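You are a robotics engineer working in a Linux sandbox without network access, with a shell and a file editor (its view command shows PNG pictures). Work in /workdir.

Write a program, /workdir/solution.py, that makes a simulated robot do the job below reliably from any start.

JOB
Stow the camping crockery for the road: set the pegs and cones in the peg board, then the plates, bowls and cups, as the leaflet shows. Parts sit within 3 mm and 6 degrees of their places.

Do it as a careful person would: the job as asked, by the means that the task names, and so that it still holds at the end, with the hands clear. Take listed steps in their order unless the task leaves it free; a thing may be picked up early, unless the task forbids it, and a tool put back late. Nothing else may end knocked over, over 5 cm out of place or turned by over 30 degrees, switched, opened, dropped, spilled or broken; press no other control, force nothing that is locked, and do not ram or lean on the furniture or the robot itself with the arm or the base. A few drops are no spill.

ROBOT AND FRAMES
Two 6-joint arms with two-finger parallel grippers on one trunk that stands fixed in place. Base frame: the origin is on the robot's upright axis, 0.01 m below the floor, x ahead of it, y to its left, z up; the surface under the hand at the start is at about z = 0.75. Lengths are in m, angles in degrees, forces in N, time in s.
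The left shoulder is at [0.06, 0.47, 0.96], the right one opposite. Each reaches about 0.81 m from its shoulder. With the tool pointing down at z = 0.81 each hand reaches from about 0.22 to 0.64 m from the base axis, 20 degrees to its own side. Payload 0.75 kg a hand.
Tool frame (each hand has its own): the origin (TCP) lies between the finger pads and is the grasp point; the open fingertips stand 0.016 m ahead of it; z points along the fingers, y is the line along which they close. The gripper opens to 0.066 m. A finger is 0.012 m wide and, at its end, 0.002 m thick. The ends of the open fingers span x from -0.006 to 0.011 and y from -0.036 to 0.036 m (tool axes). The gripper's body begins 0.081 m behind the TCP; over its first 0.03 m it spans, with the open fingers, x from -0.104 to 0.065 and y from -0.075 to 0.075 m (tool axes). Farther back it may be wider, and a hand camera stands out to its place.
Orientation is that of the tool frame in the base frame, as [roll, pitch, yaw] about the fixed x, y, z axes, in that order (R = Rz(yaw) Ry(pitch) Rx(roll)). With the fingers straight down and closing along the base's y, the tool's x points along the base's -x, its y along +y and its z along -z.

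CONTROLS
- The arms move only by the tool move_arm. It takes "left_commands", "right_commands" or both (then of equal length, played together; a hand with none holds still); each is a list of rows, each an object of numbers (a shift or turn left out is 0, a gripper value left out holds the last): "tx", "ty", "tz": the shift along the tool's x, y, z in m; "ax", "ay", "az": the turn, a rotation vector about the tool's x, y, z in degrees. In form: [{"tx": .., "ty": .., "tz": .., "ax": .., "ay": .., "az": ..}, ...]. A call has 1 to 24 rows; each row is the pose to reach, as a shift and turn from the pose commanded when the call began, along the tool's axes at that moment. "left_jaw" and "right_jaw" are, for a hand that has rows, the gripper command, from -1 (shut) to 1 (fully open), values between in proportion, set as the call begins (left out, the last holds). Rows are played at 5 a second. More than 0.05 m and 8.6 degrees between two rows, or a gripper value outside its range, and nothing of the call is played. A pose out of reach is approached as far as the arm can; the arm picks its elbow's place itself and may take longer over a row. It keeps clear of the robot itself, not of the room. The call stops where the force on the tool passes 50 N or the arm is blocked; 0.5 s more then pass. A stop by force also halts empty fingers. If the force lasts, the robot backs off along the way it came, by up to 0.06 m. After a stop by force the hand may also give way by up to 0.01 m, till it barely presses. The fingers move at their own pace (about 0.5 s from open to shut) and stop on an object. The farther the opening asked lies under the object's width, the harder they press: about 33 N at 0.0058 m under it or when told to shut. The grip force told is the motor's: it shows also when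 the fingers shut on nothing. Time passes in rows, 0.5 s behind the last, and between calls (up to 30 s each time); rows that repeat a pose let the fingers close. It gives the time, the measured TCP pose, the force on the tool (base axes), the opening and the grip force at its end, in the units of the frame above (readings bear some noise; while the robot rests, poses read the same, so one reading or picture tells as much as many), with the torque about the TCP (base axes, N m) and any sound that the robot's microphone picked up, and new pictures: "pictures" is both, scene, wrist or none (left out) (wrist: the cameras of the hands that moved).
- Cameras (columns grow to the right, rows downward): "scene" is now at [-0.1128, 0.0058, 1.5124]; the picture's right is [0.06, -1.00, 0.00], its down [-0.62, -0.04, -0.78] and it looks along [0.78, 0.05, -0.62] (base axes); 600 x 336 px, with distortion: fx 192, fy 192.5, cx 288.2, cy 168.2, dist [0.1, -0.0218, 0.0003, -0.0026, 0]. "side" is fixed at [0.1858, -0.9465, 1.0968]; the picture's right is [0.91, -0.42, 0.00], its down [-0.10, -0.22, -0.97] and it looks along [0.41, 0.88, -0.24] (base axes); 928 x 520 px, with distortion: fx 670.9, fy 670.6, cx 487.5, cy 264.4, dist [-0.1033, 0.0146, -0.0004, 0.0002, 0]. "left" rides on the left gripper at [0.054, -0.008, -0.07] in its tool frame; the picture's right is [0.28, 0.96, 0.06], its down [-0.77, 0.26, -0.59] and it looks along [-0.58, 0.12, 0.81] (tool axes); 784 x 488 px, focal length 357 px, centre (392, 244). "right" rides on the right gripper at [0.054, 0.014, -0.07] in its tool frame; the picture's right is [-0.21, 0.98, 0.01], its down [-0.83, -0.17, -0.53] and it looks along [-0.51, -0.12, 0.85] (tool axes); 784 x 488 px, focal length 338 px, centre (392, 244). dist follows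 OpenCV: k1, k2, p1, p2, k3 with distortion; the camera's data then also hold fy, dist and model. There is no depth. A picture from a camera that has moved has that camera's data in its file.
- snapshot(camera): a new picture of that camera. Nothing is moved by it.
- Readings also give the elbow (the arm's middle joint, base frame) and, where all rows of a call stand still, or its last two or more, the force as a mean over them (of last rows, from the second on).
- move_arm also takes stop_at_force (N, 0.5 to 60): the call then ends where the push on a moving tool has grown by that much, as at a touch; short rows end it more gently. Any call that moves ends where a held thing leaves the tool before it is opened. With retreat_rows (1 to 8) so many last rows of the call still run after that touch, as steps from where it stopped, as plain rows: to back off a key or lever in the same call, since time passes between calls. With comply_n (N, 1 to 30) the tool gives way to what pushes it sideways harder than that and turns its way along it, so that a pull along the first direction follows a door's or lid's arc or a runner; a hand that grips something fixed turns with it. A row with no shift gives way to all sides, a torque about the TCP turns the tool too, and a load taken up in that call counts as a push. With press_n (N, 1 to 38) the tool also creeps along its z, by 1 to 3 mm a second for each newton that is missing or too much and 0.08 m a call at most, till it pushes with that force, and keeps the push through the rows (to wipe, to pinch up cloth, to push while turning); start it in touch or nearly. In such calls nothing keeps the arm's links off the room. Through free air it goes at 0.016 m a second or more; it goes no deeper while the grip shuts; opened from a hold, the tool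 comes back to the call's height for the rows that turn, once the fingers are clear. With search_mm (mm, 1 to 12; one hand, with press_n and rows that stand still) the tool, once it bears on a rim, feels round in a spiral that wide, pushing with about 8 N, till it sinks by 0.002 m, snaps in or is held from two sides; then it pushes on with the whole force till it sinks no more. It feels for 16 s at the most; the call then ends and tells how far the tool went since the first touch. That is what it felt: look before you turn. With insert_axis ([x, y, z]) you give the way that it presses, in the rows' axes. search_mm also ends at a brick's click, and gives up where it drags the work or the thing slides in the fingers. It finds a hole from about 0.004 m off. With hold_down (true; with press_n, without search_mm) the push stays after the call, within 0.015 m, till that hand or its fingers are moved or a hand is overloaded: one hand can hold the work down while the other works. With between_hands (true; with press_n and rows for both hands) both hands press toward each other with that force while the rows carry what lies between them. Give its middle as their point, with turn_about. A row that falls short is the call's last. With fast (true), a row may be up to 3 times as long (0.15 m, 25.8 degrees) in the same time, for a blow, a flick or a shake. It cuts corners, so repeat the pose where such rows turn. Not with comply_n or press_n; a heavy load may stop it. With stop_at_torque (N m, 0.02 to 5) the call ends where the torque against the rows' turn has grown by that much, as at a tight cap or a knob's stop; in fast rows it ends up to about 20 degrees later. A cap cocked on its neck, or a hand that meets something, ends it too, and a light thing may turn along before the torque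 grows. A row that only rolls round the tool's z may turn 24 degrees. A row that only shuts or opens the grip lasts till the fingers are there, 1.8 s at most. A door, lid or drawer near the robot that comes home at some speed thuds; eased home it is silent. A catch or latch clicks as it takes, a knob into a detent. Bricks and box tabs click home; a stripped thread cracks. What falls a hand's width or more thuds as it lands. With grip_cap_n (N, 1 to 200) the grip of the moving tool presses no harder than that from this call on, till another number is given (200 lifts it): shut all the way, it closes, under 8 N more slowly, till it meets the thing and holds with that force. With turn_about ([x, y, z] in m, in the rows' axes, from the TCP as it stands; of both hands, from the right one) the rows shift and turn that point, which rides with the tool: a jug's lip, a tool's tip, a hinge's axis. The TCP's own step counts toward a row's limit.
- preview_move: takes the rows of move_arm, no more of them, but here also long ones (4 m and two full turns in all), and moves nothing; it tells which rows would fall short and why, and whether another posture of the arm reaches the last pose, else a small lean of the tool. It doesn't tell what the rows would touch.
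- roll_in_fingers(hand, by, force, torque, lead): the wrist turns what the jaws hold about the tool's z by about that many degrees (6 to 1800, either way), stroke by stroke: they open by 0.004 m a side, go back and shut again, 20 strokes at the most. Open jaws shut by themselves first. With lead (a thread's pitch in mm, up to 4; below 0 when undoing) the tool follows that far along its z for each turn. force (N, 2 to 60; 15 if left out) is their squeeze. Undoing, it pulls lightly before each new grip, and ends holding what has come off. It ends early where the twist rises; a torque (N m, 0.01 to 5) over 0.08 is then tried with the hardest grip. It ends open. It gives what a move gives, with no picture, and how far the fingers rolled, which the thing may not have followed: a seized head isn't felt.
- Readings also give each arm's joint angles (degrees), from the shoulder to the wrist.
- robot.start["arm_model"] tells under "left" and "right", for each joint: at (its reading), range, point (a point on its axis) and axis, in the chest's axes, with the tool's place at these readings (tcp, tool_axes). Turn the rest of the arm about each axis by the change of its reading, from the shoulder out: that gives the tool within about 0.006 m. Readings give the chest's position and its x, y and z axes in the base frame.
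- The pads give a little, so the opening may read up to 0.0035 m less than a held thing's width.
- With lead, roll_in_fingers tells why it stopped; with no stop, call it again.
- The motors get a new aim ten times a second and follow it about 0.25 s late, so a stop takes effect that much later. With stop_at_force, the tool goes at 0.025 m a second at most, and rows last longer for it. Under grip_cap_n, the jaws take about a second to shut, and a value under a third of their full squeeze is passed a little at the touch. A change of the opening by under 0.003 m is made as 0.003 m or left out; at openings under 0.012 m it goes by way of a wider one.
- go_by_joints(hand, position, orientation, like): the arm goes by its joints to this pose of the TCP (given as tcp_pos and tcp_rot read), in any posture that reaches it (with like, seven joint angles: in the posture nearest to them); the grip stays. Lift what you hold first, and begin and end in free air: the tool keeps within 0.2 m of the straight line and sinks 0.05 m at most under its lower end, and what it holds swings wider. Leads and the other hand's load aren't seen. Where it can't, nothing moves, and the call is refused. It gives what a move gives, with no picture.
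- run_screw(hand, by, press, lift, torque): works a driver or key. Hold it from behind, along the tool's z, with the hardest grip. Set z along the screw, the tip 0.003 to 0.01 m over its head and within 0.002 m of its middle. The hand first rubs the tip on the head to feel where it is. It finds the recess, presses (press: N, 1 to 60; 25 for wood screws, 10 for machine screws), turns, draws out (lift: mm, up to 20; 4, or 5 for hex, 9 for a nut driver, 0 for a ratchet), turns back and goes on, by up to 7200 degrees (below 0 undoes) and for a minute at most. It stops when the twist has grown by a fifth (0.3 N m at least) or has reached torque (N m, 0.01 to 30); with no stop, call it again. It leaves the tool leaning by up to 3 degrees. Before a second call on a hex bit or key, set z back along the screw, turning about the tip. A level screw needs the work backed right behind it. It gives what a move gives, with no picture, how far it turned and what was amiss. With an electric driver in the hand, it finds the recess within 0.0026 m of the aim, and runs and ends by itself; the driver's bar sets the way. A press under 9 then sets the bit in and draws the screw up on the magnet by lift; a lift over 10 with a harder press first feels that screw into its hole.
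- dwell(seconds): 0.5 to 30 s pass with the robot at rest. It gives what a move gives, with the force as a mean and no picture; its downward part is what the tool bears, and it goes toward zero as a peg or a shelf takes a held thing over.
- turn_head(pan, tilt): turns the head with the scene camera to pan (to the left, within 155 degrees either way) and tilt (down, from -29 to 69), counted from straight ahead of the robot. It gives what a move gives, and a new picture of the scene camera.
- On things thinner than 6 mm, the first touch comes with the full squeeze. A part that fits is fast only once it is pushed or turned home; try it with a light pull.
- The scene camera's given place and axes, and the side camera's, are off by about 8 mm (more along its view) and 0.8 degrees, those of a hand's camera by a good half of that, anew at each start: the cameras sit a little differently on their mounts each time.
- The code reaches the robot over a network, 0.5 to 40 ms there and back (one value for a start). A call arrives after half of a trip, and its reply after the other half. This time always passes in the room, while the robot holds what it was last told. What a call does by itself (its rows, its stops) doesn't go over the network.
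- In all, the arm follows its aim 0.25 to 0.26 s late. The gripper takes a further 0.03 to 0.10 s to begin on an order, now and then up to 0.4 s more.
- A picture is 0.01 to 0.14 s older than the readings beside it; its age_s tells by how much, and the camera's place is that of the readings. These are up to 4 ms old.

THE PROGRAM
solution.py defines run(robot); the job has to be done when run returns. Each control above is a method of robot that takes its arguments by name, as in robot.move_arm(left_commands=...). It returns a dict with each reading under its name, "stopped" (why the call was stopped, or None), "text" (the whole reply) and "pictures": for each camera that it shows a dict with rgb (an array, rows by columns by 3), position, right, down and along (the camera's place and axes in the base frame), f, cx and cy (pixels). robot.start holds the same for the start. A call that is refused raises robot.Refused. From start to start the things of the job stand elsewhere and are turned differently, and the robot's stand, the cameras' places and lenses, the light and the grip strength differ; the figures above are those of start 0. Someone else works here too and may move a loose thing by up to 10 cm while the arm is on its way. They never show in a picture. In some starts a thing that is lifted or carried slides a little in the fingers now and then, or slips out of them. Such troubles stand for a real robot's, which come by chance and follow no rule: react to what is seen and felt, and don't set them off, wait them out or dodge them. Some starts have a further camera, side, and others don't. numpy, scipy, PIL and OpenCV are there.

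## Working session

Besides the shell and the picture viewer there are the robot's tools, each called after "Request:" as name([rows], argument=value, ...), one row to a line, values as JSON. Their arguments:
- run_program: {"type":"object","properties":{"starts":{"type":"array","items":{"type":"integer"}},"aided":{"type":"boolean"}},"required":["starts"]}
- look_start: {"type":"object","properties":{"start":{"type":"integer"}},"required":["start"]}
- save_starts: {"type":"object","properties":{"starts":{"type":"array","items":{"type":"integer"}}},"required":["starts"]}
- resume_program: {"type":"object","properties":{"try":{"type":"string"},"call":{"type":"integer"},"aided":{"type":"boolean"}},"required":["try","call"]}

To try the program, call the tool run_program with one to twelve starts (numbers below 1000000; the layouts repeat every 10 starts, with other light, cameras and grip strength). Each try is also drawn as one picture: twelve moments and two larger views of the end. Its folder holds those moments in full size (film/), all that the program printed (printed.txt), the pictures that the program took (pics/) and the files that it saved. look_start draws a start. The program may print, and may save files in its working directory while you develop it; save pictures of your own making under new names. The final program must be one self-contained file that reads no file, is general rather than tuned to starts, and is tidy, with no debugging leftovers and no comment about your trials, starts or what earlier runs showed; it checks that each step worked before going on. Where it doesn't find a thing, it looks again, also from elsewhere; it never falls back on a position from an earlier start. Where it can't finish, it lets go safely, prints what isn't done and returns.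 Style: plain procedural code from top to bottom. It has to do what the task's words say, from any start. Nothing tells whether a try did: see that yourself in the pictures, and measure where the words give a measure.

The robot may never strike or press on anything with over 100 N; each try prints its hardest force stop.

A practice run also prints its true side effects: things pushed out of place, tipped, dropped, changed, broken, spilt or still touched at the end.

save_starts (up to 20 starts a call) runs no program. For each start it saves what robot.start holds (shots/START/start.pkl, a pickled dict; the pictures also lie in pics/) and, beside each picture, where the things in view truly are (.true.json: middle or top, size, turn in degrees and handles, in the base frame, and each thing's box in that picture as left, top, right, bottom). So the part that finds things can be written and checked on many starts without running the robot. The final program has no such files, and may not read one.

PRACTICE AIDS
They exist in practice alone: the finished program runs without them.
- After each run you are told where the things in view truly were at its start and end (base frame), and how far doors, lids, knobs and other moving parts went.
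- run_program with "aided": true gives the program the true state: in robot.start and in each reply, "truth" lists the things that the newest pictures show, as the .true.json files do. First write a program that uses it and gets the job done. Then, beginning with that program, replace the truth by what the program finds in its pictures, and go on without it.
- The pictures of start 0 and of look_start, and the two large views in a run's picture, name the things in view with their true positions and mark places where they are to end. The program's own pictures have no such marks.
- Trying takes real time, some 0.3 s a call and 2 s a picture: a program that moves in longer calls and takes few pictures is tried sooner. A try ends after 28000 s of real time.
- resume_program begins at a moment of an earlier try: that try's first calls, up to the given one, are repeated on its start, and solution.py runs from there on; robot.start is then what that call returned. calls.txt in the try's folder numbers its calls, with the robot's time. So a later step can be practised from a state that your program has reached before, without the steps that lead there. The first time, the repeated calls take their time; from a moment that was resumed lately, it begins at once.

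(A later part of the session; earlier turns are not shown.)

```bash
cd /workdir && ls -la . src runs && cat build.sh && cat src/a_head.py src/b_arm.py
```

```text
.:
total 812
drwxr-xr-x  9 agent agent   4096 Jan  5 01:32 .
drwxr-xr-x 22 root  root    4096 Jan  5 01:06 ..
drwxr-xr-x  2 agent agent   4096 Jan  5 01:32 __pycache__
-rw-r--r--  1 agent agent   3829 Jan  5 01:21 an1.py
-rw-r--r--  1 agent agent   3021 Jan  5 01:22 an2.py
-rw-r--r--  1 agent agent   1338 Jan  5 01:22 an3.py
-rw-r--r--  1 agent agent   2182 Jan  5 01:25 an4.py
-rw-r--r--  1 agent agent   2206 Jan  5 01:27 an5.py
-rw-r--r--  1 agent agent    722 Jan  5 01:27 an6.py
-rw-r--r--  1 agent agent   2745 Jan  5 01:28 an7.py
-rwxr-xr-x  1 agent agent    170 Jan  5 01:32 build.sh
-rw-r--r--  1 agent agent 717784 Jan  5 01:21 cal.pkl
-rw-r--r--  1 agent agent    823 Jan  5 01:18 logs.py
-rw-r--r--  1 agent agent    581 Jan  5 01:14 mont.py
-rw-r--r--  1 agent agent   2135 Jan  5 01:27 mounts.pkl
drwxr-xr-x  2 agent agent   4096 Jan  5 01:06 pics
drwxr-xr-x 16 agent agent   4096 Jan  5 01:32 runs
drwxr-xr-x 22 agent agent   4096 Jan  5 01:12 shots
-rw-r--r--  1 agent agent  27873 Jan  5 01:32 solution.py
drwxr-xr-x  2 agent agent   4096 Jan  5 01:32 src
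drwxr-xr-x  3 agent agent   4096 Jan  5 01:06 start0
drwxr-xr-x  2 agent agent   4096 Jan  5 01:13 v

runs:
total 64
drwxr-xr-x 16 agent agent 4096 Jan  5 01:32 .
drwxr-xr-x  9 agent agent 4096 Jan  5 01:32 ..
drwxr-xr-x  3 agent agent 4096 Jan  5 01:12 002_start1
drwxr-xr-x  4 agent agent 4096 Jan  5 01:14 003_start0
drwxr-xr-x  4 agent agent 4096 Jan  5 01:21 004_start0
drwxr-xr-x  4 agent agent 4096 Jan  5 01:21 004_start3
drwxr-xr-x  4 agent agent 4096 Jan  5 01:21 004_start5
drwxr-xr-x  4 agent agent 4096 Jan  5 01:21 004_start6
drwxr-xr-x  4 agent agent 4096 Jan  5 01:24 005_start0
drwxr-xr-x  4 agent agent 4096 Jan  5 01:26 006_start1
drwxr-xr-x  4 agent agent 4096 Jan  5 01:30 007_start1
drwxr-xr-x  4 agent agent 4096 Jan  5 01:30 007_start2
drwxr-xr-x  4 agent agent 4096 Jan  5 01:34 008_start1
drwxr-xr-x  4 agent agent 4096 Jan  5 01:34 008_start2
drwxr-xr-x  4 agent agent 4096 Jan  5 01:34 008_start7
drwxr-xr-x  4 agent agent 4096 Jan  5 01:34 008_start9

src:
total 64
drwxr-xr-x 2 agent agent  4096 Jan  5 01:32 .
drwxr-xr-x 9 agent agent  4096 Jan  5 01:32 ..
-rw-r--r-- 1 agent agent  2635 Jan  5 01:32 a_head.py
-rw-r--r-- 1 agent agent  8575 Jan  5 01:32 b_arm.py
-rw-r--r-- 1 agent agent 13176 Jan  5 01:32 c_see.py
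-rw-r--r-- 1 agent agent  1316 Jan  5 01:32 devlog.py
-rw-r--r-- 1 agent agent  2191 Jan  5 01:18 exp1.py
-rw-r--r-- 1 agent agent  2962 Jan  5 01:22 exp2.py
-rw-r--r-- 1 agent agent  3307 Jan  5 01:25 exp3.py
-rw-r--r-- 1 agent agent  2944 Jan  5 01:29 exp4.py
-rw-r--r-- 1 agent agent  2171 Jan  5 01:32 t1.py
#!/bin/bash
# development build: parts + given main + logging wrapper
cd /workdir; cat src/[a-h]_*.py "$@" src/devlog.py > solution.py; python3 -m py_compile solution.py
"""Stow the camping crockery: pegs, cones, plates, bowls and cups, as the leaflet shows."""
from types import SimpleNamespace as Record

import cv2
import numpy as np
from scipy.optimize import least_squares
from scipy.spatial.transform import Rotation

MM = 0.001
DEG = np.pi / 180
UP = np.array([0.0, 0.0, 1.0])
norm, inv = np.linalg.norm, np.linalg.inv

# The kit at its nominal size; its true scale is measured on the board.
TABLE_Z = 0.75
PITCH = 0.055
BOARD_HALF = np.array([0.12, 0.175])
BOARD_THICKNESS = 0.018
HOLE_RADIUS = 0.0043
HOLES = [(col, row) for row in range(4) for col in range(6)]

# The hand, in the tool frame; a finger's y is counted from its pad.
OPENING = 0.066
HAND_LENGTH = 0.2
REACH = 0.594
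FINGER_END = MM * np.array([[8.44, 0.05, 16.26], [-1.53, 0.05, 16.26], [8.44, 1.52, 16.26], [-1.53, 1.52, 16.26],
                            [15.69, 3.33, -20], [-7.89, 3.33, -20], [15.69, 17.61, -20], [-7.89, 17.61, -20]])
FINGER_ROOT = np.r_[FINGER_END[4:], MM * np.array([[33, 7, -55], [33, 30, -55], [-16, 7, -66], [-16, 30, -66]])]


class Trouble(Exception):
    """A step could not be done."""


# ---------------------------------------------------------------- geometry

def unit(v):
    return v / np.maximum(norm(v, axis=-1, keepdims=True), 1e-12)


def rotation(vector):
    return cv2.Rodrigues(np.asarray(vector, float))[0]


def rotation_vector(matrix):
    return Rotation.from_matrix(matrix[:3, :3]).as_rotvec()


def frame(position=(0, 0, 0), axes=np.eye(3)):
    pose = np.eye(4)
    pose[:3, :3], pose[:3, 3] = axes, position
    return pose


def small_move(six):
    return frame(six[:3], rotation(six[3:]))


def as_six(pose):
    return np.r_[pose[:3, 3], rotation_vector(pose)]


def turn_about(point, vector):
    axes = rotation(vector)
    return frame(point - axes @ point, axes)


def shifted(pose, by):
    return frame(by) @ pose


def transform(pose, points):
    return points @ pose[:3, :3].T + pose[:3, 3]


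def heading(angle):
    return np.array([np.cos(angle), np.sin(angle), 0.0])


def tool_pose(position, azimuth, tilt, roll=0.0):
    """Fingers down, then leaning toward the azimuth by tilt and rolled about themselves."""
    return frame(position, rotation(UP * azimuth) @ rotation([0, np.pi - tilt, 0]) @ rotation(UP * roll))


def between(a, b, part):
    turn = rotation(part * rotation_vector(inv(a) @ b))
    return frame(a[:3, 3] + part * (b[:3, 3] - a[:3, 3]), a[:3, :3] @ turn)


def turn_onto(a, b):
    """The shortest rotation vector that takes direction a to direction b."""
    cross = np.cross(a, b)
    return unit(cross) * np.arctan2(norm(cross), a @ b)


# ---------------------------------------------------------------- arms

JOINTS = [0, 1, 3, 4, 5, 6]
SAG = DEG * np.array([0, -0.95, -0.2, 0, -0.15, 0])
FRICTION = DEG * np.array([0.1, 0.9, 0.3, 0.2, 0.2, 0.2])
LAG_NOISE = DEG * np.array([0.07, 0.2, 0.3, 0.25, 0.2, 0.25])
LAG_DOUBT = DEG * np.array([0.05, 0.25, 0.25, 0.15, 0.2, 0.1, 0.04, 0.2, 0.12, 0.06, 0.08, 0.06])
COMMAND_DOUBT = np.array([0.005, 0.005, 0.008, 0.01, 0.01, 0.01])


def make_arm(start, name):
    model = start['arm_model'][name]
    chest = np.array(start['chest position'])
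    arm = Record(name=name, side=1 if name == 'left' else -1,
                 axes=unit(np.array(model['axis'])[JOINTS]), points=np.array(model['point'])[JOINTS] + chest,
                 rest=DEG * np.array(model['at'])[JOINTS], limits=DEG * np.array(model['range'])[JOINTS],
                 tool=frame(model['tcp'] + chest, Rotation.from_matrix(np.array(model['tool_axes']).T).as_matrix()),
                 offsets=np.zeros(6), base_shift=np.zeros(3), lag=np.r_[SAG, FRICTION], way=np.zeros(6),
                 doubt=np.diag(np.r_[COMMAND_DOUBT, LAG_DOUBT] ** 2), held=None, sightings=[], finger_edges=None)
    arm.shoulder = arm.points[1]
    read_arm(arm, start)
    arm.command = shifted(arm.reading, 0.006 * UP)
    arm.mount = arm.given_mount = inv(arm.reading) @ camera_frame(start['pictures'][name])
    return arm


def forward(arm, joints):
    """The tool's pose, its Jacobian and the joints' places."""
    pose, axes, points = np.eye(4), [], []
    for axis, point, angle in zip(arm.axes, arm.points, joints - arm.rest):
        axes.append(pose[:3, :3] @ axis)
        points.append(transform(pose, point))
        pose = pose @ turn_about(point, axis * angle)
    pose, axes, points = pose @ arm.tool, np.array(axes), np.array(points)
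    return pose, np.r_[np.cross(axes, pose[:3, 3] - points).T, axes.T], points


def pose_error(goal, pose):
    return np.r_[goal[:3, 3] - pose[:3, 3], rotation_vector(goal[:3, :3] @ pose[:3, :3].T)]


def true_pose(arm, joints):
    return shifted(forward(arm, joints + arm.offsets)[0], arm.base_shift)


def joints_for(arm, goal, near):
    """The joint readings at which the tool truly stands at the goal."""
    goal, joints = shifted(goal, -arm.base_shift), near + arm.offsets
    for _ in range(40):
        pose, jacobian, _ = forward(arm, joints)
        step = np.linalg.solve(jacobian.T @ jacobian + 1e-5 * np.eye(6), jacobian.T @ pose_error(goal, pose))
        joints = joints + step * min(1, 0.3 / max(np.abs(step).max(), 1e-9))
        if np.abs(step).max() < 1e-4:
            break
    return joints - arm.offsets


def wrist_offset(arm, pose):
    return pose[:3, 3] - HAND_LENGTH * pose[:3, 2] - arm.shoulder - arm.base_shift


def within_reach(arm, pose, reach=REACH):
    """The pose, drawn level toward the shoulder as far as needed."""
    wrist = wrist_offset(arm, pose)
    excess = norm(wrist[:2]) - np.sqrt(max(reach ** 2 - wrist[2] ** 2, 0.04))
    return shifted(pose, -max(excess, 0) * unit(wrist * [1, 1, 0]))


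def bearing(arm, point):
    return np.arctan2(point[1] - arm.shoulder[1], point[0] - arm.shoulder[0])


def read_arm(arm, reply):
    axes = Rotation.from_euler('xyz', reply[arm.name + '_tcp_rot'], degrees=True).as_matrix()
    arm.reading = frame(reply[arm.name + '_tcp_pos'], axes)
    joints = DEG * np.array(reply[arm.name + '_joint angles'])[JOINTS]
    pose, jacobian, _ = forward(arm, joints)
    weighted = jacobian.T * np.array([30, 30, 30, 1, 1, 1])
    arm.joints = joints + np.linalg.solve(weighted @ jacobian + np.eye(6), weighted @ pose_error(arm.reading, pose))
    arm.pose = true_pose(arm, arm.joints)
    arm.gap, arm.squeeze = reply[arm.name + '_finger_gap'], reply[arm.name + '_gripper_force']
    arm.force = np.array(reply[arm.name + '_wrist_force'])


def lag_terms(arm, joints, way):
    """The matrix that turns sag and friction into how far each joint's command has to lead it."""
    pose, _, points = forward(arm, joints)
    out = heading(bearing(arm, points[4]))
    weight = np.ones(6)
    weight[1] = np.array([0.8, 1.02, 0.43]) @ (np.array([points[2], points[4], pose[:3, 3]]) - arm.shoulder) @ out
    return np.c_[np.diag(weight), np.diag(weight * way)]


def learn_lag(arm, commanded, moved):
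    """Kalman update of the commanded pose, which no reading tells, and of sag and friction."""
    jacobian = forward(arm, commanded)[1]
    terms = lag_terms(arm, arm.joints, arm.way)
    model = np.c_[-np.linalg.solve(jacobian.T @ jacobian + 1e-5 * np.eye(6), jacobian.T), terms][moved]
    surprise = (commanded - arm.joints - terms @ arm.lag)[moved]
    arm.doubt = arm.doubt + np.diag(np.r_[0.02 * COMMAND_DOUBT, 0.2 * LAG_DOUBT[:6], 0.05 * LAG_DOUBT[6:]] ** 2)
    spread = model @ arm.doubt @ model.T + np.diag(LAG_NOISE[moved] ** 2)
    if surprise @ np.linalg.solve(spread, surprise) > 60:
        arm.doubt[:6, :6] += np.diag(COMMAND_DOUBT ** 2)
        return
    gain = arm.doubt @ model.T @ inv(spread)
    change = gain @ surprise
    arm.doubt = arm.doubt - gain @ model @ arm.doubt
    arm.command = frame(arm.command[:3, 3] + change[:3], rotation(change[3:6]) @ arm.command[:3, :3])
    arm.lag = arm.lag + change[6:]


def send(w, arm, commands, **options):
    """One call of move_arm through the given commanded poses; tells why it stopped, if it did."""
    rows = [as_six(inv(arm.command) @ command) / [1, 1, 1, DEG, DEG, DEG] for command in commands]
    rows = [dict(zip(('tx', 'ty', 'tz', 'ax', 'ay', 'az'), map(float, row))) for row in rows]
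    reply = w.robot.move_arm(**{arm.name + '_commands': rows}, **options)
    for each in w.arms:
        read_arm(each, reply)
    arm.command = commands[-1]
    if reply['stopped']:
        print('STOP', LOG.n, reply['stopped'])  #DEV
        arm.command = arm.reading
        arm.doubt[:6, :6] += np.diag((2 * COMMAND_DOUBT) ** 2)
    if 'sound' in reply['text']: print('SOUND', LOG.n, [l for l in reply['text'].split('\n') if 'sound' in l])  #DEV
    return reply['stopped']


def eased(a, b, pace):
    """Poses from a to b, at most pace apart, that begin and end gently."""
    length = max(norm(b[:3, 3] - a[:3, 3]), min(pace, 0.035) * norm(rotation_vector(inv(a) @ b)) / (6 * DEG), 1e-6)
    count = 1
    while True:
        steps = np.minimum(pace, 0.002 * 2.7 ** np.minimum(np.arange(count) + 0.5, np.arange(count)[::-1]))
        if steps.sum() >= length:
            return [between(a, b, part) for part in np.cumsum(steps) / steps.sum()]
        count += 1


def follow(w, arm, path, push=None, free=True):
    """Play a path of joint readings, each joint's command leading by its friction and by the wanted push."""
    commands, before = [], arm.joints
    for index, joints in enumerate(path):
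        step = joints - (path[index - 1] if index else before)
        way = np.clip(arm.way + step / (0.02 * DEG), -1, 1)
        slack = [joints - step] if abs(way[1] - arm.way[1]) > 0.5 and np.abs(step).max() < DEG else []
        arm.way = way
        for goal in slack + [joints]:
            commanded = goal + lag_terms(arm, goal, way) @ arm.lag
            if push is not None:
                commanded += SOFTNESS * (forward(arm, goal)[1][:3].T @ push) * min(1, (index + 1) / min(3, len(path)))
            last, command = commands[-1] if commands else arm.command, forward(arm, commanded)[0]
            change = as_six(inv(last) @ command)
            parts = int(max(norm(change[:3]) / 0.048, norm(change[3:]) / (8 * DEG))) + 1
            commands += [between(last, command, (k + 1) / parts) for k in range(parts)]
    for first in range(0, len(commands), 24):
        stopped = send(w, arm, commands[first:first + 24])
        if stopped:
            return stopped
    moved = (np.abs(arm.way) > 0.99) & (np.abs(np.array(path) - before).max(0) > 0.1 * DEG)
    if free and moved.any():
        learn_lag(arm, commanded, moved)
    return None


def move(w, arm, *goals, pace=0.035, **options):
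    """Take the tool in straight lines through the goals."""
    path, pose = [arm.joints], arm.pose
    for goal in goals:
        for step in eased(pose, goal, pace):
            path.append(joints_for(arm, within_reach(arm, step, REACH + 0.006), path[-1]))
        pose = goal
    return follow(w, arm, path[1:], **options)


def set_jaw(w, arm, opening, rows=3, **options):
    jaw = float(np.clip(2 * opening / OPENING - 1, -1, 1))
    return send(w, arm, [arm.command] * rows, **{arm.name + '_jaw': jaw}, **options)


def park(w, arm):
    move(w, arm, tool_pose([0.3, 0.5 * arm.side, 1.05], 0, 0))
```

```bash
cd /workdir && cat src/c_see.py src/t1.py src/devlog.py logs.py mont.py
```

```text
# ---------------------------------------------------------------- pictures

def camera_frame(picture):
    axes = Rotation.from_matrix(np.c_[picture['right'], picture['down'], picture['along']]).as_matrix()
    return frame(picture['position'], axes)


def project(view, points, pose=None):
    pose = view.pose if pose is None else pose
    local = (points - pose[:3, 3]) @ pose[:3, :3]
    return local[..., :2] / np.maximum(local[..., 2:], 1e-3) * view.f + view.centre


def on_level(view, pixels, height):
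    rays = np.c_[(pixels - view.centre) / view.f, np.ones(len(pixels))] @ view.pose[:3, :3].T
    return view.pose[:3, 3] + rays * (height - view.pose[2, 3]) / np.minimum(rays[:, 2:], -1e-3)


def sample(image, pixels, outside=0):
    """The image's values at pixel positions given in an array of any shape."""
    flat = np.clip(pixels.reshape(-1, 2), -9, 9999).astype(np.float32)
    padded = np.r_[flat, np.zeros((1024 - len(flat) % 1024, 2), np.float32)].reshape(-1, 1024, 2)
    values = cv2.remap(image, padded, None, cv2.INTER_LINEAR, borderValue=(outside,) * 4)
    return values.reshape((-1,) + image.shape[2:])[:len(flat)].reshape(pixels.shape[:-1] + image.shape[2:])


def finger_points(points, gap, side):
    return (points + [0, gap / 2, 0]) * [1, side, 1]


def fill_hull(mask, pixels, value):
    cv2.fillConvexPoly(mask, cv2.convexHull(np.clip(pixels, -20000, 20000).round().astype(np.int32)), value)


def hand_view(arm, picture):
    view = Record(arm=arm, rgb=picture['rgb'].astype(np.float32), f=picture['f'], joints=arm.joints,
                  centre=np.array([picture['cx'], picture['cy']]) - 0.5, pose=arm.pose @ arm.mount, maps={})
    clear = np.ones(view.rgb.shape[:2], np.float32)
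    for side in (-1, 1):
        for part in (FINGER_END, FINGER_ROOT):
            fill_hull(clear, project(view, finger_points(part, arm.gap, side), arm.mount), 0)
    view.clear = cv2.erode(clear, np.ones((7, 7)), borderValue=0)
    return view


def snapshot(w, arm):
    return hand_view(arm, w.robot.snapshot(camera=arm.name)['pictures'][arm.name])


def find_edges(image, pixels, normals, reach):
    """How far along each normal the strongest nearby edge lies, and its strength."""
    steps = np.arange(-reach - 1.5, reach + 1.6, 0.5)
    line = pixels[:, None] + steps[:, None] * normals[:, None]
    along = normals[:, None, ::-1] * [1, -1]
    profile = sum(sample(image, line + k * along) for k in (-1.2, 0, 1.2)) / 3
    slope = norm((profile[:, 3:] - profile[:, :-3]).reshape(len(pixels), len(steps) - 3, -1), axis=2) / 1.5
    places = (steps[3:] + steps[:-3])[1:-1] / 2
    before, here, after = slope[:, :-2], slope[:, 1:-1], slope[:, 2:]
    peaks = here * ((here >= before) & (here > after))
    best = np.arange(len(pixels)), np.argmax(np.sqrt(peaks) * (1 - 0.6 * (places / reach) ** 2), axis=1)
    bend = np.minimum(before[best] - 2 * here[best] + after[best], -1e-6)
    return places[best[1]] + np.clip(0.25 * (before[best] - after[best]) / bend, -0.25, 0.25), peaks[best]


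def pixel_motion(view, points, shifts):
    """How the points' pixels move (points, 2, ways) when they are shifted in several ways (points, ways, 3)."""
    local = ((points - view.pose[:3, 3]) @ view.pose[:3, :3])[:, None]
    change = shifts @ view.pose[:3, :3]
    depth = np.maximum(local[..., 2:], 1e-3)
    return (view.f * (change[..., :2] - local[..., :2] * change[..., 2:] / depth) / depth).transpose(0, 2, 1)


def rigid_shifts(points, pivot, axes=np.eye(3)):
    """The points' shifts for a unit move along, and a unit turn about, each of the axes (rows)."""
    return np.concatenate([np.broadcast_to(axes, (len(points), 3, 3)), np.cross(axes, (points - pivot)[:, None])], 1)


# ---------------------------------------------------------------- the board and calibration

def hole_places(board, scale, holes=HOLES):
    holes = np.array(holes, float)
    return transform(board, PITCH * scale * np.c_[holes[:, 1] - 1.5, 2.5 - holes[:, 0], np.zeros(len(holes))])


def hole_place(w, hole):
    return hole_places(w.board, w.scale, [hole])[0]


def dark_spots(view, height):
    """The centres of hole-sized dark spots in wood at the given height."""
    red = cv2.GaussianBlur(view.rgb[:, :, 0], (0, 0), 0.7)
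    around = cv2.morphologyEx(red, cv2.MORPH_CLOSE, np.ones((45, 45)))
    contours, _ = cv2.findContours((red < 0.62 * around).astype(np.uint8), cv2.RETR_LIST, cv2.CHAIN_APPROX_NONE)
    spots = []
    for contour in contours:
        x, y, width, tall = cv2.boundingRect(contour)
        box = np.s_[max(y - 3, 0):y + tall + 3, max(x - 3, 0):x + width + 3]
        if not 7 <= len(contour) <= 220 or view.clear[box].mean() < 0.9 or min(x, y) < 3:
            continue
        patch = view.rgb[box]
        ring = np.r_[patch[0], patch[-1], patch[:, 0], patch[:, -1]]
        wood = np.median(ring, axis=0)
        if wood[0] < 1.1 * wood[2] or wood[1] < 0.45 * wood[0] or ring[:, 0].min() < 0.7 * wood[0]:
            continue
        if cv2.contourArea(contour) < 0.85 * cv2.contourArea(cv2.convexHull(contour)) - 2:
            continue
        darkness = np.clip((0.8 - red[box] / wood[0]) / 0.3, 0, 1)
        moments = cv2.moments(darkness)
        if moments['m00'] < 5:
            continue
        pixel = np.array([moments['m10'], moments['m01']]) / moments['m00'] + [x - 3, y - 3]
        corners = on_level(view, pixel + np.array([[0, 0], [1, 0], [0, 1]]), height)
        area = moments['m00'] * norm(np.cross(corners[1] - corners[0], corners[2] - corners[0]))
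        if 0.5 < area / (np.pi * HOLE_RADIUS ** 2) < 2.2:
            spots.append(pixel)
    return np.array(spots).reshape(-1, 2)


def whole_grid(view, spots, height):
    """Number the spots as holes where they span all rows and columns: (hole indices, pixels) or None."""
    if len(spots) < 9:
        return None
    places, best = on_level(view, spots, height)[:, :2], None
    for seed in places:
        steps = [places[np.argmin(norm(places - seed - step, axis=1))] - seed for step in ([0, -PITCH], [PITCH, 0])]
        if max(norm(steps[0] - [0, -PITCH]), norm(steps[1] - [PITCH, 0])) > 0.6 * PITCH or abs(np.linalg.det(steps)) < 1e-3:
            continue
        cells = (places - seed) @ inv(steps)
        for span in (1.5, 2.5, 3.5, 5.5, 5.5):
            good = (norm(cells - cells.round(), axis=1) < 0.17) & (np.abs(cells).max(1) < span)
            mapping = np.linalg.lstsq(np.c_[places, np.ones(len(places))][good], cells[good].round(), rcond=None)[0]
            cells = places @ mapping[:2] + mapping[2]
        cells = (cells[good].round() - cells[good].round().min(0)).astype(int)
        if tuple(cells.max(0)) == (5, 3) and good.sum() >= 9 and (best is None or good.sum() > len(best[0])):
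            best = cells[:, 0] + 6 * cells[:, 1], spots[good]
    return best


def fit_camera(view, points, pixels, doubt):
    """The camera pose that shows the points at the pixels, what they tell of it, and the misfits."""
    fitted, total = Record(**vars(view)), np.zeros(6)
    prior = np.diag(np.repeat([doubt, doubt / 0.25], 3) ** -2.0)
    for round_ in range(7):
        misfit = pixels - project(fitted, points)
        slopes = -pixel_motion(fitted, points, rigid_shifts(points, fitted.pose[:3, 3], fitted.pose[:3, :3].T))
        weights = 1 / (0.25 ** 2 + (norm(misfit, axis=1) ** 2 / 4 if round_ > 1 else np.zeros(len(points))))
        told = np.einsum('n,nai,naj->ij', weights, slopes, slopes)
        total += np.linalg.solve(told + prior, np.einsum('n,nai,na->i', weights, slopes, misfit) - prior @ total)
        fitted.pose = view.pose @ small_move(total)
    return fitted.pose, told, norm(pixels - project(fitted, points), axis=1)


def near_grid(w, view, spots, slack):
    """Pair spots with holes that are expected within slack of them: (hole indices, pixels) or None."""
    if len(spots) < 2:
        return None
    holes = hole_places(w.board, w.scale)
    gaps = (holes[None] - on_level(view, spots, w.board[2, 3])[:, None])[..., :2]
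    shifts = gaps[norm(gaps, axis=2) < slack]
    if len(shifts) < 2:
        return None
    width = max(0.003, slack / 3)
    shift = shifts[np.argmax(np.exp(-(norm(shifts[:, None] - shifts, axis=2) / width) ** 2).sum(1))]
    distances = norm(gaps - shift, axis=2) / width
    for limit in (6, 3, 1.5):
        good, nearest = distances.min(1) < 1, distances.argmin(1)
        if good.sum() < 2:
            return None
        pose = fit_camera(view, holes[nearest[good]], spots[good], slack / 3)[0]
        distances = norm(project(view, holes, pose)[None] - spots[:, None], axis=2) / limit
    good = distances.min(1) < 1
    return (distances.argmin(1)[good], spots[good]) if good.sum() >= 2 else None


def find_finger_edges(arm, views):
    """Points on the open fingers' outline, where they are seen, and the outline's normals."""
    brightest = np.max([view.rgb.mean(2) for view in views], axis=0)
    points, normals = [], []
    for side in (-1, 1):
        corners = finger_points(FINGER_END, OPENING, side)
        for a, b, first, last in ((0, 1, 0.3, 0.7), (1, 5, 0.12, 0.55), (2, 6, 0.1, 0.5)):
            along = unit(np.diff(project(views[0], corners[[a, b]], arm.mount), axis=0)[0])
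            points += [corners[a] + part * (corners[b] - corners[a]) for part in np.linspace(first, last, 6)]
            normals += [[along[1], -along[0]]] * 6
    points, normals = np.array(points), np.array(normals)
    pixels = project(views[0], points, arm.mount)
    offsets, strengths = find_edges(brightest, pixels, normals, 14)
    good = strengths > 0.5 * np.median(strengths)
    return points[good], (pixels + offsets[:, None] * normals)[good], normals[good]


CALIBRATION_DOUBT = np.r_[DEG * np.array([1.2, 0.3, 0.3, 3, 1.5, 3]), [0.003, 0.003, 0.005], [0.5 * DEG] * 3, [0.002] * 3]


def calibrate(w):
    """Fit the board's place and scale, the joints' zero errors and the cameras' mounts to all sightings."""
    def adopt(x):
        w.board, w.scale = frame(x[:3], rotation(UP * x[3])), x[4]
        for arm, own in zip(w.arms, x[5:].reshape(2, -1) * CALIBRATION_DOUBT):
            arm.offsets, arm.mount, arm.base_shift = own[:6], arm.given_mount @ small_move(own[6:12]), own[12:]

    def misfit(x):
        adopt(x)
        parts = [x[5:], [(x[2] - TABLE_Z - BOARD_THICKNESS) / 0.01, (x[4] - 1) / 0.06]]
        for arm in w.arms:
            for seen in arm.sightings:
                camera = w.board @ frame(seen.on_board[:3, 3] * w.scale, seen.on_board[:3, :3])
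                parts.append(seen.weight @ as_six(inv(camera) @ true_pose(arm, seen.view.joints) @ arm.mount))
            if arm.finger_edges:
                points, pixels, normals = arm.finger_edges
                parts.append(((project(arm.sightings[0].view, points, arm.mount) - pixels) * normals).sum(1))
        return np.concatenate(parts)

    fit = least_squares(misfit, w.calibration, loss='soft_l1', f_scale=3, x_scale='jac', max_nfev=15)
    w.calibration = fit.x
    w.fit = fit  #DEV
    adopt(fit.x)
    for arm in w.arms:
        arm.pose = true_pose(arm, arm.joints)


def sight_board(w, arm, view):
    """Add a picture of the board to the calibration, if its holes can be told apart."""
    spots = dark_spots(view, w.board[2, 3])
    match = whole_grid(view, spots, w.board[2, 3])
    if match is None and arm.sightings:
        match = near_grid(w, view, spots, 0.024)
    if match is None or len(match[0]) < 5:
        print('no match', arm.name, len(spots))  #DEV
        return
    pose, told, misfit = fit_camera(view, hole_places(w.board, w.scale)[match[0]], match[1], 0.1)
    if np.median(misfit) < 0.6:
        on_board = inv(w.board) @ pose
        on_board[:3, 3] /= w.scale
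        spread = inv(told + 100 * np.eye(6)) + np.diag(np.repeat([0.25 * MM, 0.05 * DEG], 3) ** 2)
        arm.sightings.append(Record(view=view, on_board=on_board, weight=np.linalg.cholesky(inv(spread)).T))
        calibrate(w)
    print('sight', arm.name, len(spots), len(match[0]), 'misfit %.2f' % np.median(misfit), 'off', as_six(inv(view.pose) @ pose) / [MM, MM, MM, DEG, DEG, DEG])  #DEV


# Camera stations for the survey: x and outward y from the board's middle, z, azimuth inward, tilt, roll.
STATIONS = [(-0.16, 0.13, 1.05, 10, 0, 0), (-0.20, 0.14, 0.98, 30, 22, 0), (-0.10, 0.06, 0.90, 40, 25, 0),
            (-0.17, 0.02, 0.95, 5, 15, 0), (-0.03, 0.20, 0.98, 65, 10, 20), (-0.13, 0.27, 1.04, 15, -10, 0),
            (-0.12, 0.11, 1.00, 20, 5, -60), (0.0, 0.24, 1.04, 15, 5, 0)]


def survey(w, arm):
    """Look at the board and at this arm's side of the table from several stations, calibrating on the way."""
    views = []
    for x, y, z, azimuth, tilt, roll in STATIONS:
        position = [w.board[0, 3] + x, w.board[1, 3] + arm.side * y, z]
        move(w, arm, within_reach(arm, tool_pose(position, -arm.side * azimuth * DEG, tilt * DEG, arm.side * roll * DEG), 0.58))
        views.append(snapshot(w, arm))
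        sight_board(w, arm, views[-1])
    if len(arm.sightings) < 3:
        raise Trouble('the peg board was not found')
    for _ in range(2):
        arm.finger_edges = find_finger_edges(arm, views)
        calibrate(w)
    return views


def run(robot):
    np.set_printoptions(suppress=True, precision=2, linewidth=200)
    w = Record(robot=robot, arms=[make_arm(robot.start, name) for name in ('left', 'right')], scale=1.0,
               board=frame([0.51, 0, TABLE_Z + BOARD_THICKNESS]))
    w.calibration = np.r_[w.board[:3, 3], 0, 1, np.zeros(30)]
    for arm in w.arms: park(w, arm)
    robot.turn_head(pan=0, tilt=48)
    for arm in w.arms:
        survey(w, arm)
        if arm.side < 0:
            move(w, arm, within_reach(arm, tool_pose([0.58, -0.17, 0.95], 15 * DEG, 30 * DEG))); snapshot(w, arm)
            move(w, arm, within_reach(arm, tool_pose([0.62, -0.15, 0.89], 20 * DEG, 42 * DEG))); snapshot(w, arm)
            move(w, arm, within_reach(arm, tool_pose([0.5, -0.2, 1.0], 20 * DEG, 20 * DEG)))
        move(w, arm, tool_pose([0.3, 0.33 * arm.side, 0.88], -20 * DEG * arm.side, 35 * DEG)); snapshot(w, arm)
        park(w, arm)
    print('board', w.calibration[:5] * [1000, 1000, 1000, 1 / DEG, 100], 'cost', w.fit.cost, len(w.fit.fun))
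    for arm, own in zip(w.arms, w.calibration[5:].reshape(2, -1) * CALIBRATION_DOUBT):
        print(own[:6] / DEG, own[6:9] / MM, own[9:12] / DEG, own[12:] / MM, 'lag', arm.lag / DEG)
    for arm, holes in zip(w.arms, ([(2, 3), (0, 1)], [(4, 3), (3, 0)])):
        for hole in holes:
            p = hole_place(w, hole) + UP * 0.06
            T = tool_pose(p, bearing(arm, p), (48 if hole[1] == 3 else 30) * DEG)
            B = rotation(UP * bearing(arm, p))
            move(w, arm, shifted(T, UP * 0.08), T)
            out = [(arm.pose[:3, 3] - T[:3, 3]) @ B / MM]
            for i in range(2):
                move(w, arm, T); out.append((arm.pose[:3, 3] - T[:3, 3]) @ B / MM)
            for i in range(2):
                T = shifted(T, -UP * 0.007)
                move(w, arm, T, pace=0.003); out.append((arm.pose[:3, 3] - T[:3, 3]) @ B / MM)
            T = shifted(T, UP * 0.02)
            move(w, arm, T, pace=0.005); out.append((arm.pose[:3, 3] - T[:3, 3]) @ B / MM)
            print('acc', arm.name[0], '%.3f' % norm(wrist_offset(arm, T)), *np.round(out, 1))
            move(w, arm, shifted(T, UP * 0.08))
        park(w, arm)


# ---- development wrapper (not part of the final program)
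import pickle as _pk, time as _tm
_run = run
class _Log:
    def __init__(s, robot):
        s.r = robot; s.Refused = robot.Refused; s.start = robot.start; s.f = open('log.pkl', 'wb'); s.n = 0
        s.save('start', {}, robot.start)
    def save(s, name, k, r):
        d = dict(r); d['pictures'] = {c: {a: (b if a != 'rgb' else int(b[::7, ::7].sum())) for a, b in p.items()} for c, p in r.get('pictures', {}).items()}
        _pk.dump((name, k, d), s.f); s.f.flush()
    def __getattr__(s, name):
        def call(**k):
            try:
                r = getattr(s.r, name)(**k)
            except s.Refused as e:
                _pk.dump((name, k, {'refused': str(e), 'pictures': {}}), s.f); s.n += 1; print('REFUSED', e); raise
            s.n += 1; s.save(name, k, r); return r
        return call
def run(robot):
    global LOG
    t = _tm.time(); c = _tm.process_time()
    LOG = _Log(robot)
    import contextlib, traceback
    with open('out.txt', 'w', buffering=1) as f, contextlib.redirect_stdout(f):
        np.set_printoptions(suppress=True, precision=2, linewidth=200)
        _run(LOG)
    print(''.join(open('out.txt').readlines()[-2:])[-300:], end='')
    print('real time', round(_tm.time() - t), 'cpu', round(_tm.process_time() - c))
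import pickle, glob, cv2, numpy as np, os
def load(d):
    """list of (name, kwargs, reply); pictures get 'file'"""
    out=[]
    with open(d+'/log.pkl','rb') as f:
        while True:
            try: out.append(pickle.load(f))
            except (EOFError, pickle.UnpicklingError): break
    files={}
    for c in ('left','right','scene','side'):
        files[c]=sorted(glob.glob(f'{d}/pics/*_{c}.png'),key=lambda x:int(os.path.basename(x).split('_')[0]))
    idx={c:0 for c in files}
    for n,k,r in out:
        for c,p in r['pictures'].items():
            p['file']=files[c][idx[c]] if idx[c]<len(files[c]) else None; idx[c]+=1
    return out
def pic(p):
    q=dict(p); q['rgb']=cv2.imread(p['file'])[:,:,::-1].copy()
    if int(q['rgb'][::7,::7].sum())!=p['rgb']: print('picture mismatch',p['file'])
    return q
import sys, cv2, numpy as np, os
# usage: mont.py out cols scale rot files...
out, cols, sc, rot = sys.argv[1], int(sys.argv[2]), float(sys.argv[3]), int(sys.argv[4])
ims=[]
for f in sys.argv[5:]:
    im=cv2.imread(f)
    if rot: im=im[::-1,::-1].copy()
    im=cv2.resize(im,(int(784*sc),int(488*sc)),interpolation=cv2.INTER_CUBIC if sc>1 else cv2.INTER_AREA)
    cv2.putText(im,os.path.basename(f)[:-4],(5,18),0,0.55,(0,255,255),2)
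    ims.append(im)
while len(ims)%cols: ims.append(ims[0]*0)
cv2.imwrite(out,np.vstack([np.hstack(ims[i:i+cols]) for i in range(0,len(ims),cols)]))
```

```bash
cd /workdir && ls runs/008_start9 runs/008_start9/pics && cat runs/008_start9/out.txt && python3 mont.py v/a.png 3 0.8 1 $(ls runs/008_start9/pics/*_left.png | sed -n 2,10p) && python3 mont.py v/b.png 3 0.8 1 $(ls runs/008_start9/pics/*_right.png | sed -n 2,13p)
```

```text
runs/008_start9:
calls.txt
film
film.png
log.pkl
out.txt
pics
printed.txt
solution.py

runs/008_start9/pics:
000_left.json
000_left.png
000_right.json
000_right.png
000_scene.json
000_scene.png
000_side.json
000_side.png
004_scene.json
004_scene.png
006_left.json
006_left.png
009_left.json
009_left.png
011_left.json
011_left.png
014_left.json
014_left.png
016_left.json
016_left.png
019_left.json
019_left.png
021_left.json
021_left.png
024_left.json
024_left.png
026_left.json
026_left.png
030_right.json
030_right.png
033_right.json
033_right.png
035_right.json
035_right.png
038_right.json
038_right.png
040_right.json
040_right.png
043_right.json
043_right.png
045_right.json
045_right.png
048_right.json
048_right.png
050_right.json
050_right.png
053_right.json
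053_right.png
057_right.json
057_right.png
no match left 15
sight left 19 18 misfit 0.10 off [ 23.6  -19.82 -80.01  -1.27   3.79  -0.73]
sight left 19 19 misfit 0.08 off [ 5.13  3.49  1.16 -0.29  1.45  1.08]
sight left 19 19 misfit 0.07 off [0.61 0.84 0.57 0.08 0.03 0.09]
sight left 24 24 misfit 0.12 off [ 0.44 -0.31  0.37 -0.06  0.02 -0.01]
no match left 8
sight left 14 12 misfit 0.12 off [-49.07 -75.88 -52.56  -0.1   -0.1    0.  ]
no match left 13
sight right 16 14 misfit 0.08 off [  5.45 -52.84 -46.82   0.21  -1.6    2.14]
sight right 21 19 misfit 0.13 off [ 13.72 -22.68  -8.8   -2.72   0.11  -0.54]
sight right 25 22 misfit 0.08 off [-2.42 -0.14 28.32 -0.74 -0.54 -0.38]
sight right 22 20 misfit 0.09 off [ 0.1   1.05  0.63 -0.05 -0.19 -0.13]
sight right 22 20 misfit 0.08 off [ 2.27  1.15  0.36 -0.2   0.17 -0.01]
sight right 9 7 misfit 0.10 off [-4.17  2.88  0.38  0.06  0.07  0.08]
sight right 14 14 misfit 0.07 off [-2.76  0.71  0.86 -0.1   0.23  0.1 ]
sight right 19 18 misfit 0.08 off [-0.39  0.81 -0.86 -0.05  0.02  0.02]
board [499.43 -34.58 746.57  -3.51  96.21] cost 1764.4304516901786 177
[ -1.02  -1.62   1.51  -0.72  -0.2  -11.04] [-18.19 -54.49 -29.84] [ 0.09  6.16 -7.91] [ 0.63 -5.41 19.93] lag [-0.12 -1.48 -0.62  0.15  0.1  -0.04  0.17  1.    0.43  0.17  0.26  0.19]
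[ 4.15  0.33 -0.31  0.44  0.66  2.01] [ 3.09 -0.54 -8.99] [-0.2   0.08  0.08] [-0.63  5.41 -9.34] lag [-0.06 -1.25 -0.18 -0.04 -0.04  0.16  0.12  0.95  0.39  0.19  0.3   0.2 ]
acc l 0.558 [-0.2 -1.4  1.5] [0.8 0.4 1.6] [0.4 1.3 1.1] [4.1 2.  8.2] [ 5.2  1.5 14.8] [-1.8 -1.3 -3.9]
acc l 0.457 [-0.   1.5 -0.3] [-0.6  1.2 -0.2] [-0.4  1.4 -0. ] [4.2 1.2 6.5] [ 6.5  1.2 13.3] [-2.1 -1.  -5. ]
acc r 0.472 [ 0.4  0.4 -0.4] [ 0.4  0.7 -0.4] [-0.4  0.6 -0.3] [ 0.6 -1.9  1.4] [ 0.4 -1.9  1.8] [  0.4  -1.8 -18.2]
acc r 0.446 [-3.3 -1.4 -4.6] [-2.9 -0.3 -0.2] [-0.7 -0.4 -0.1] [-1.  -0.5 -0.3] [-0.1 -0.7  0.5] [-0.9 -0.3 -1.1]
```

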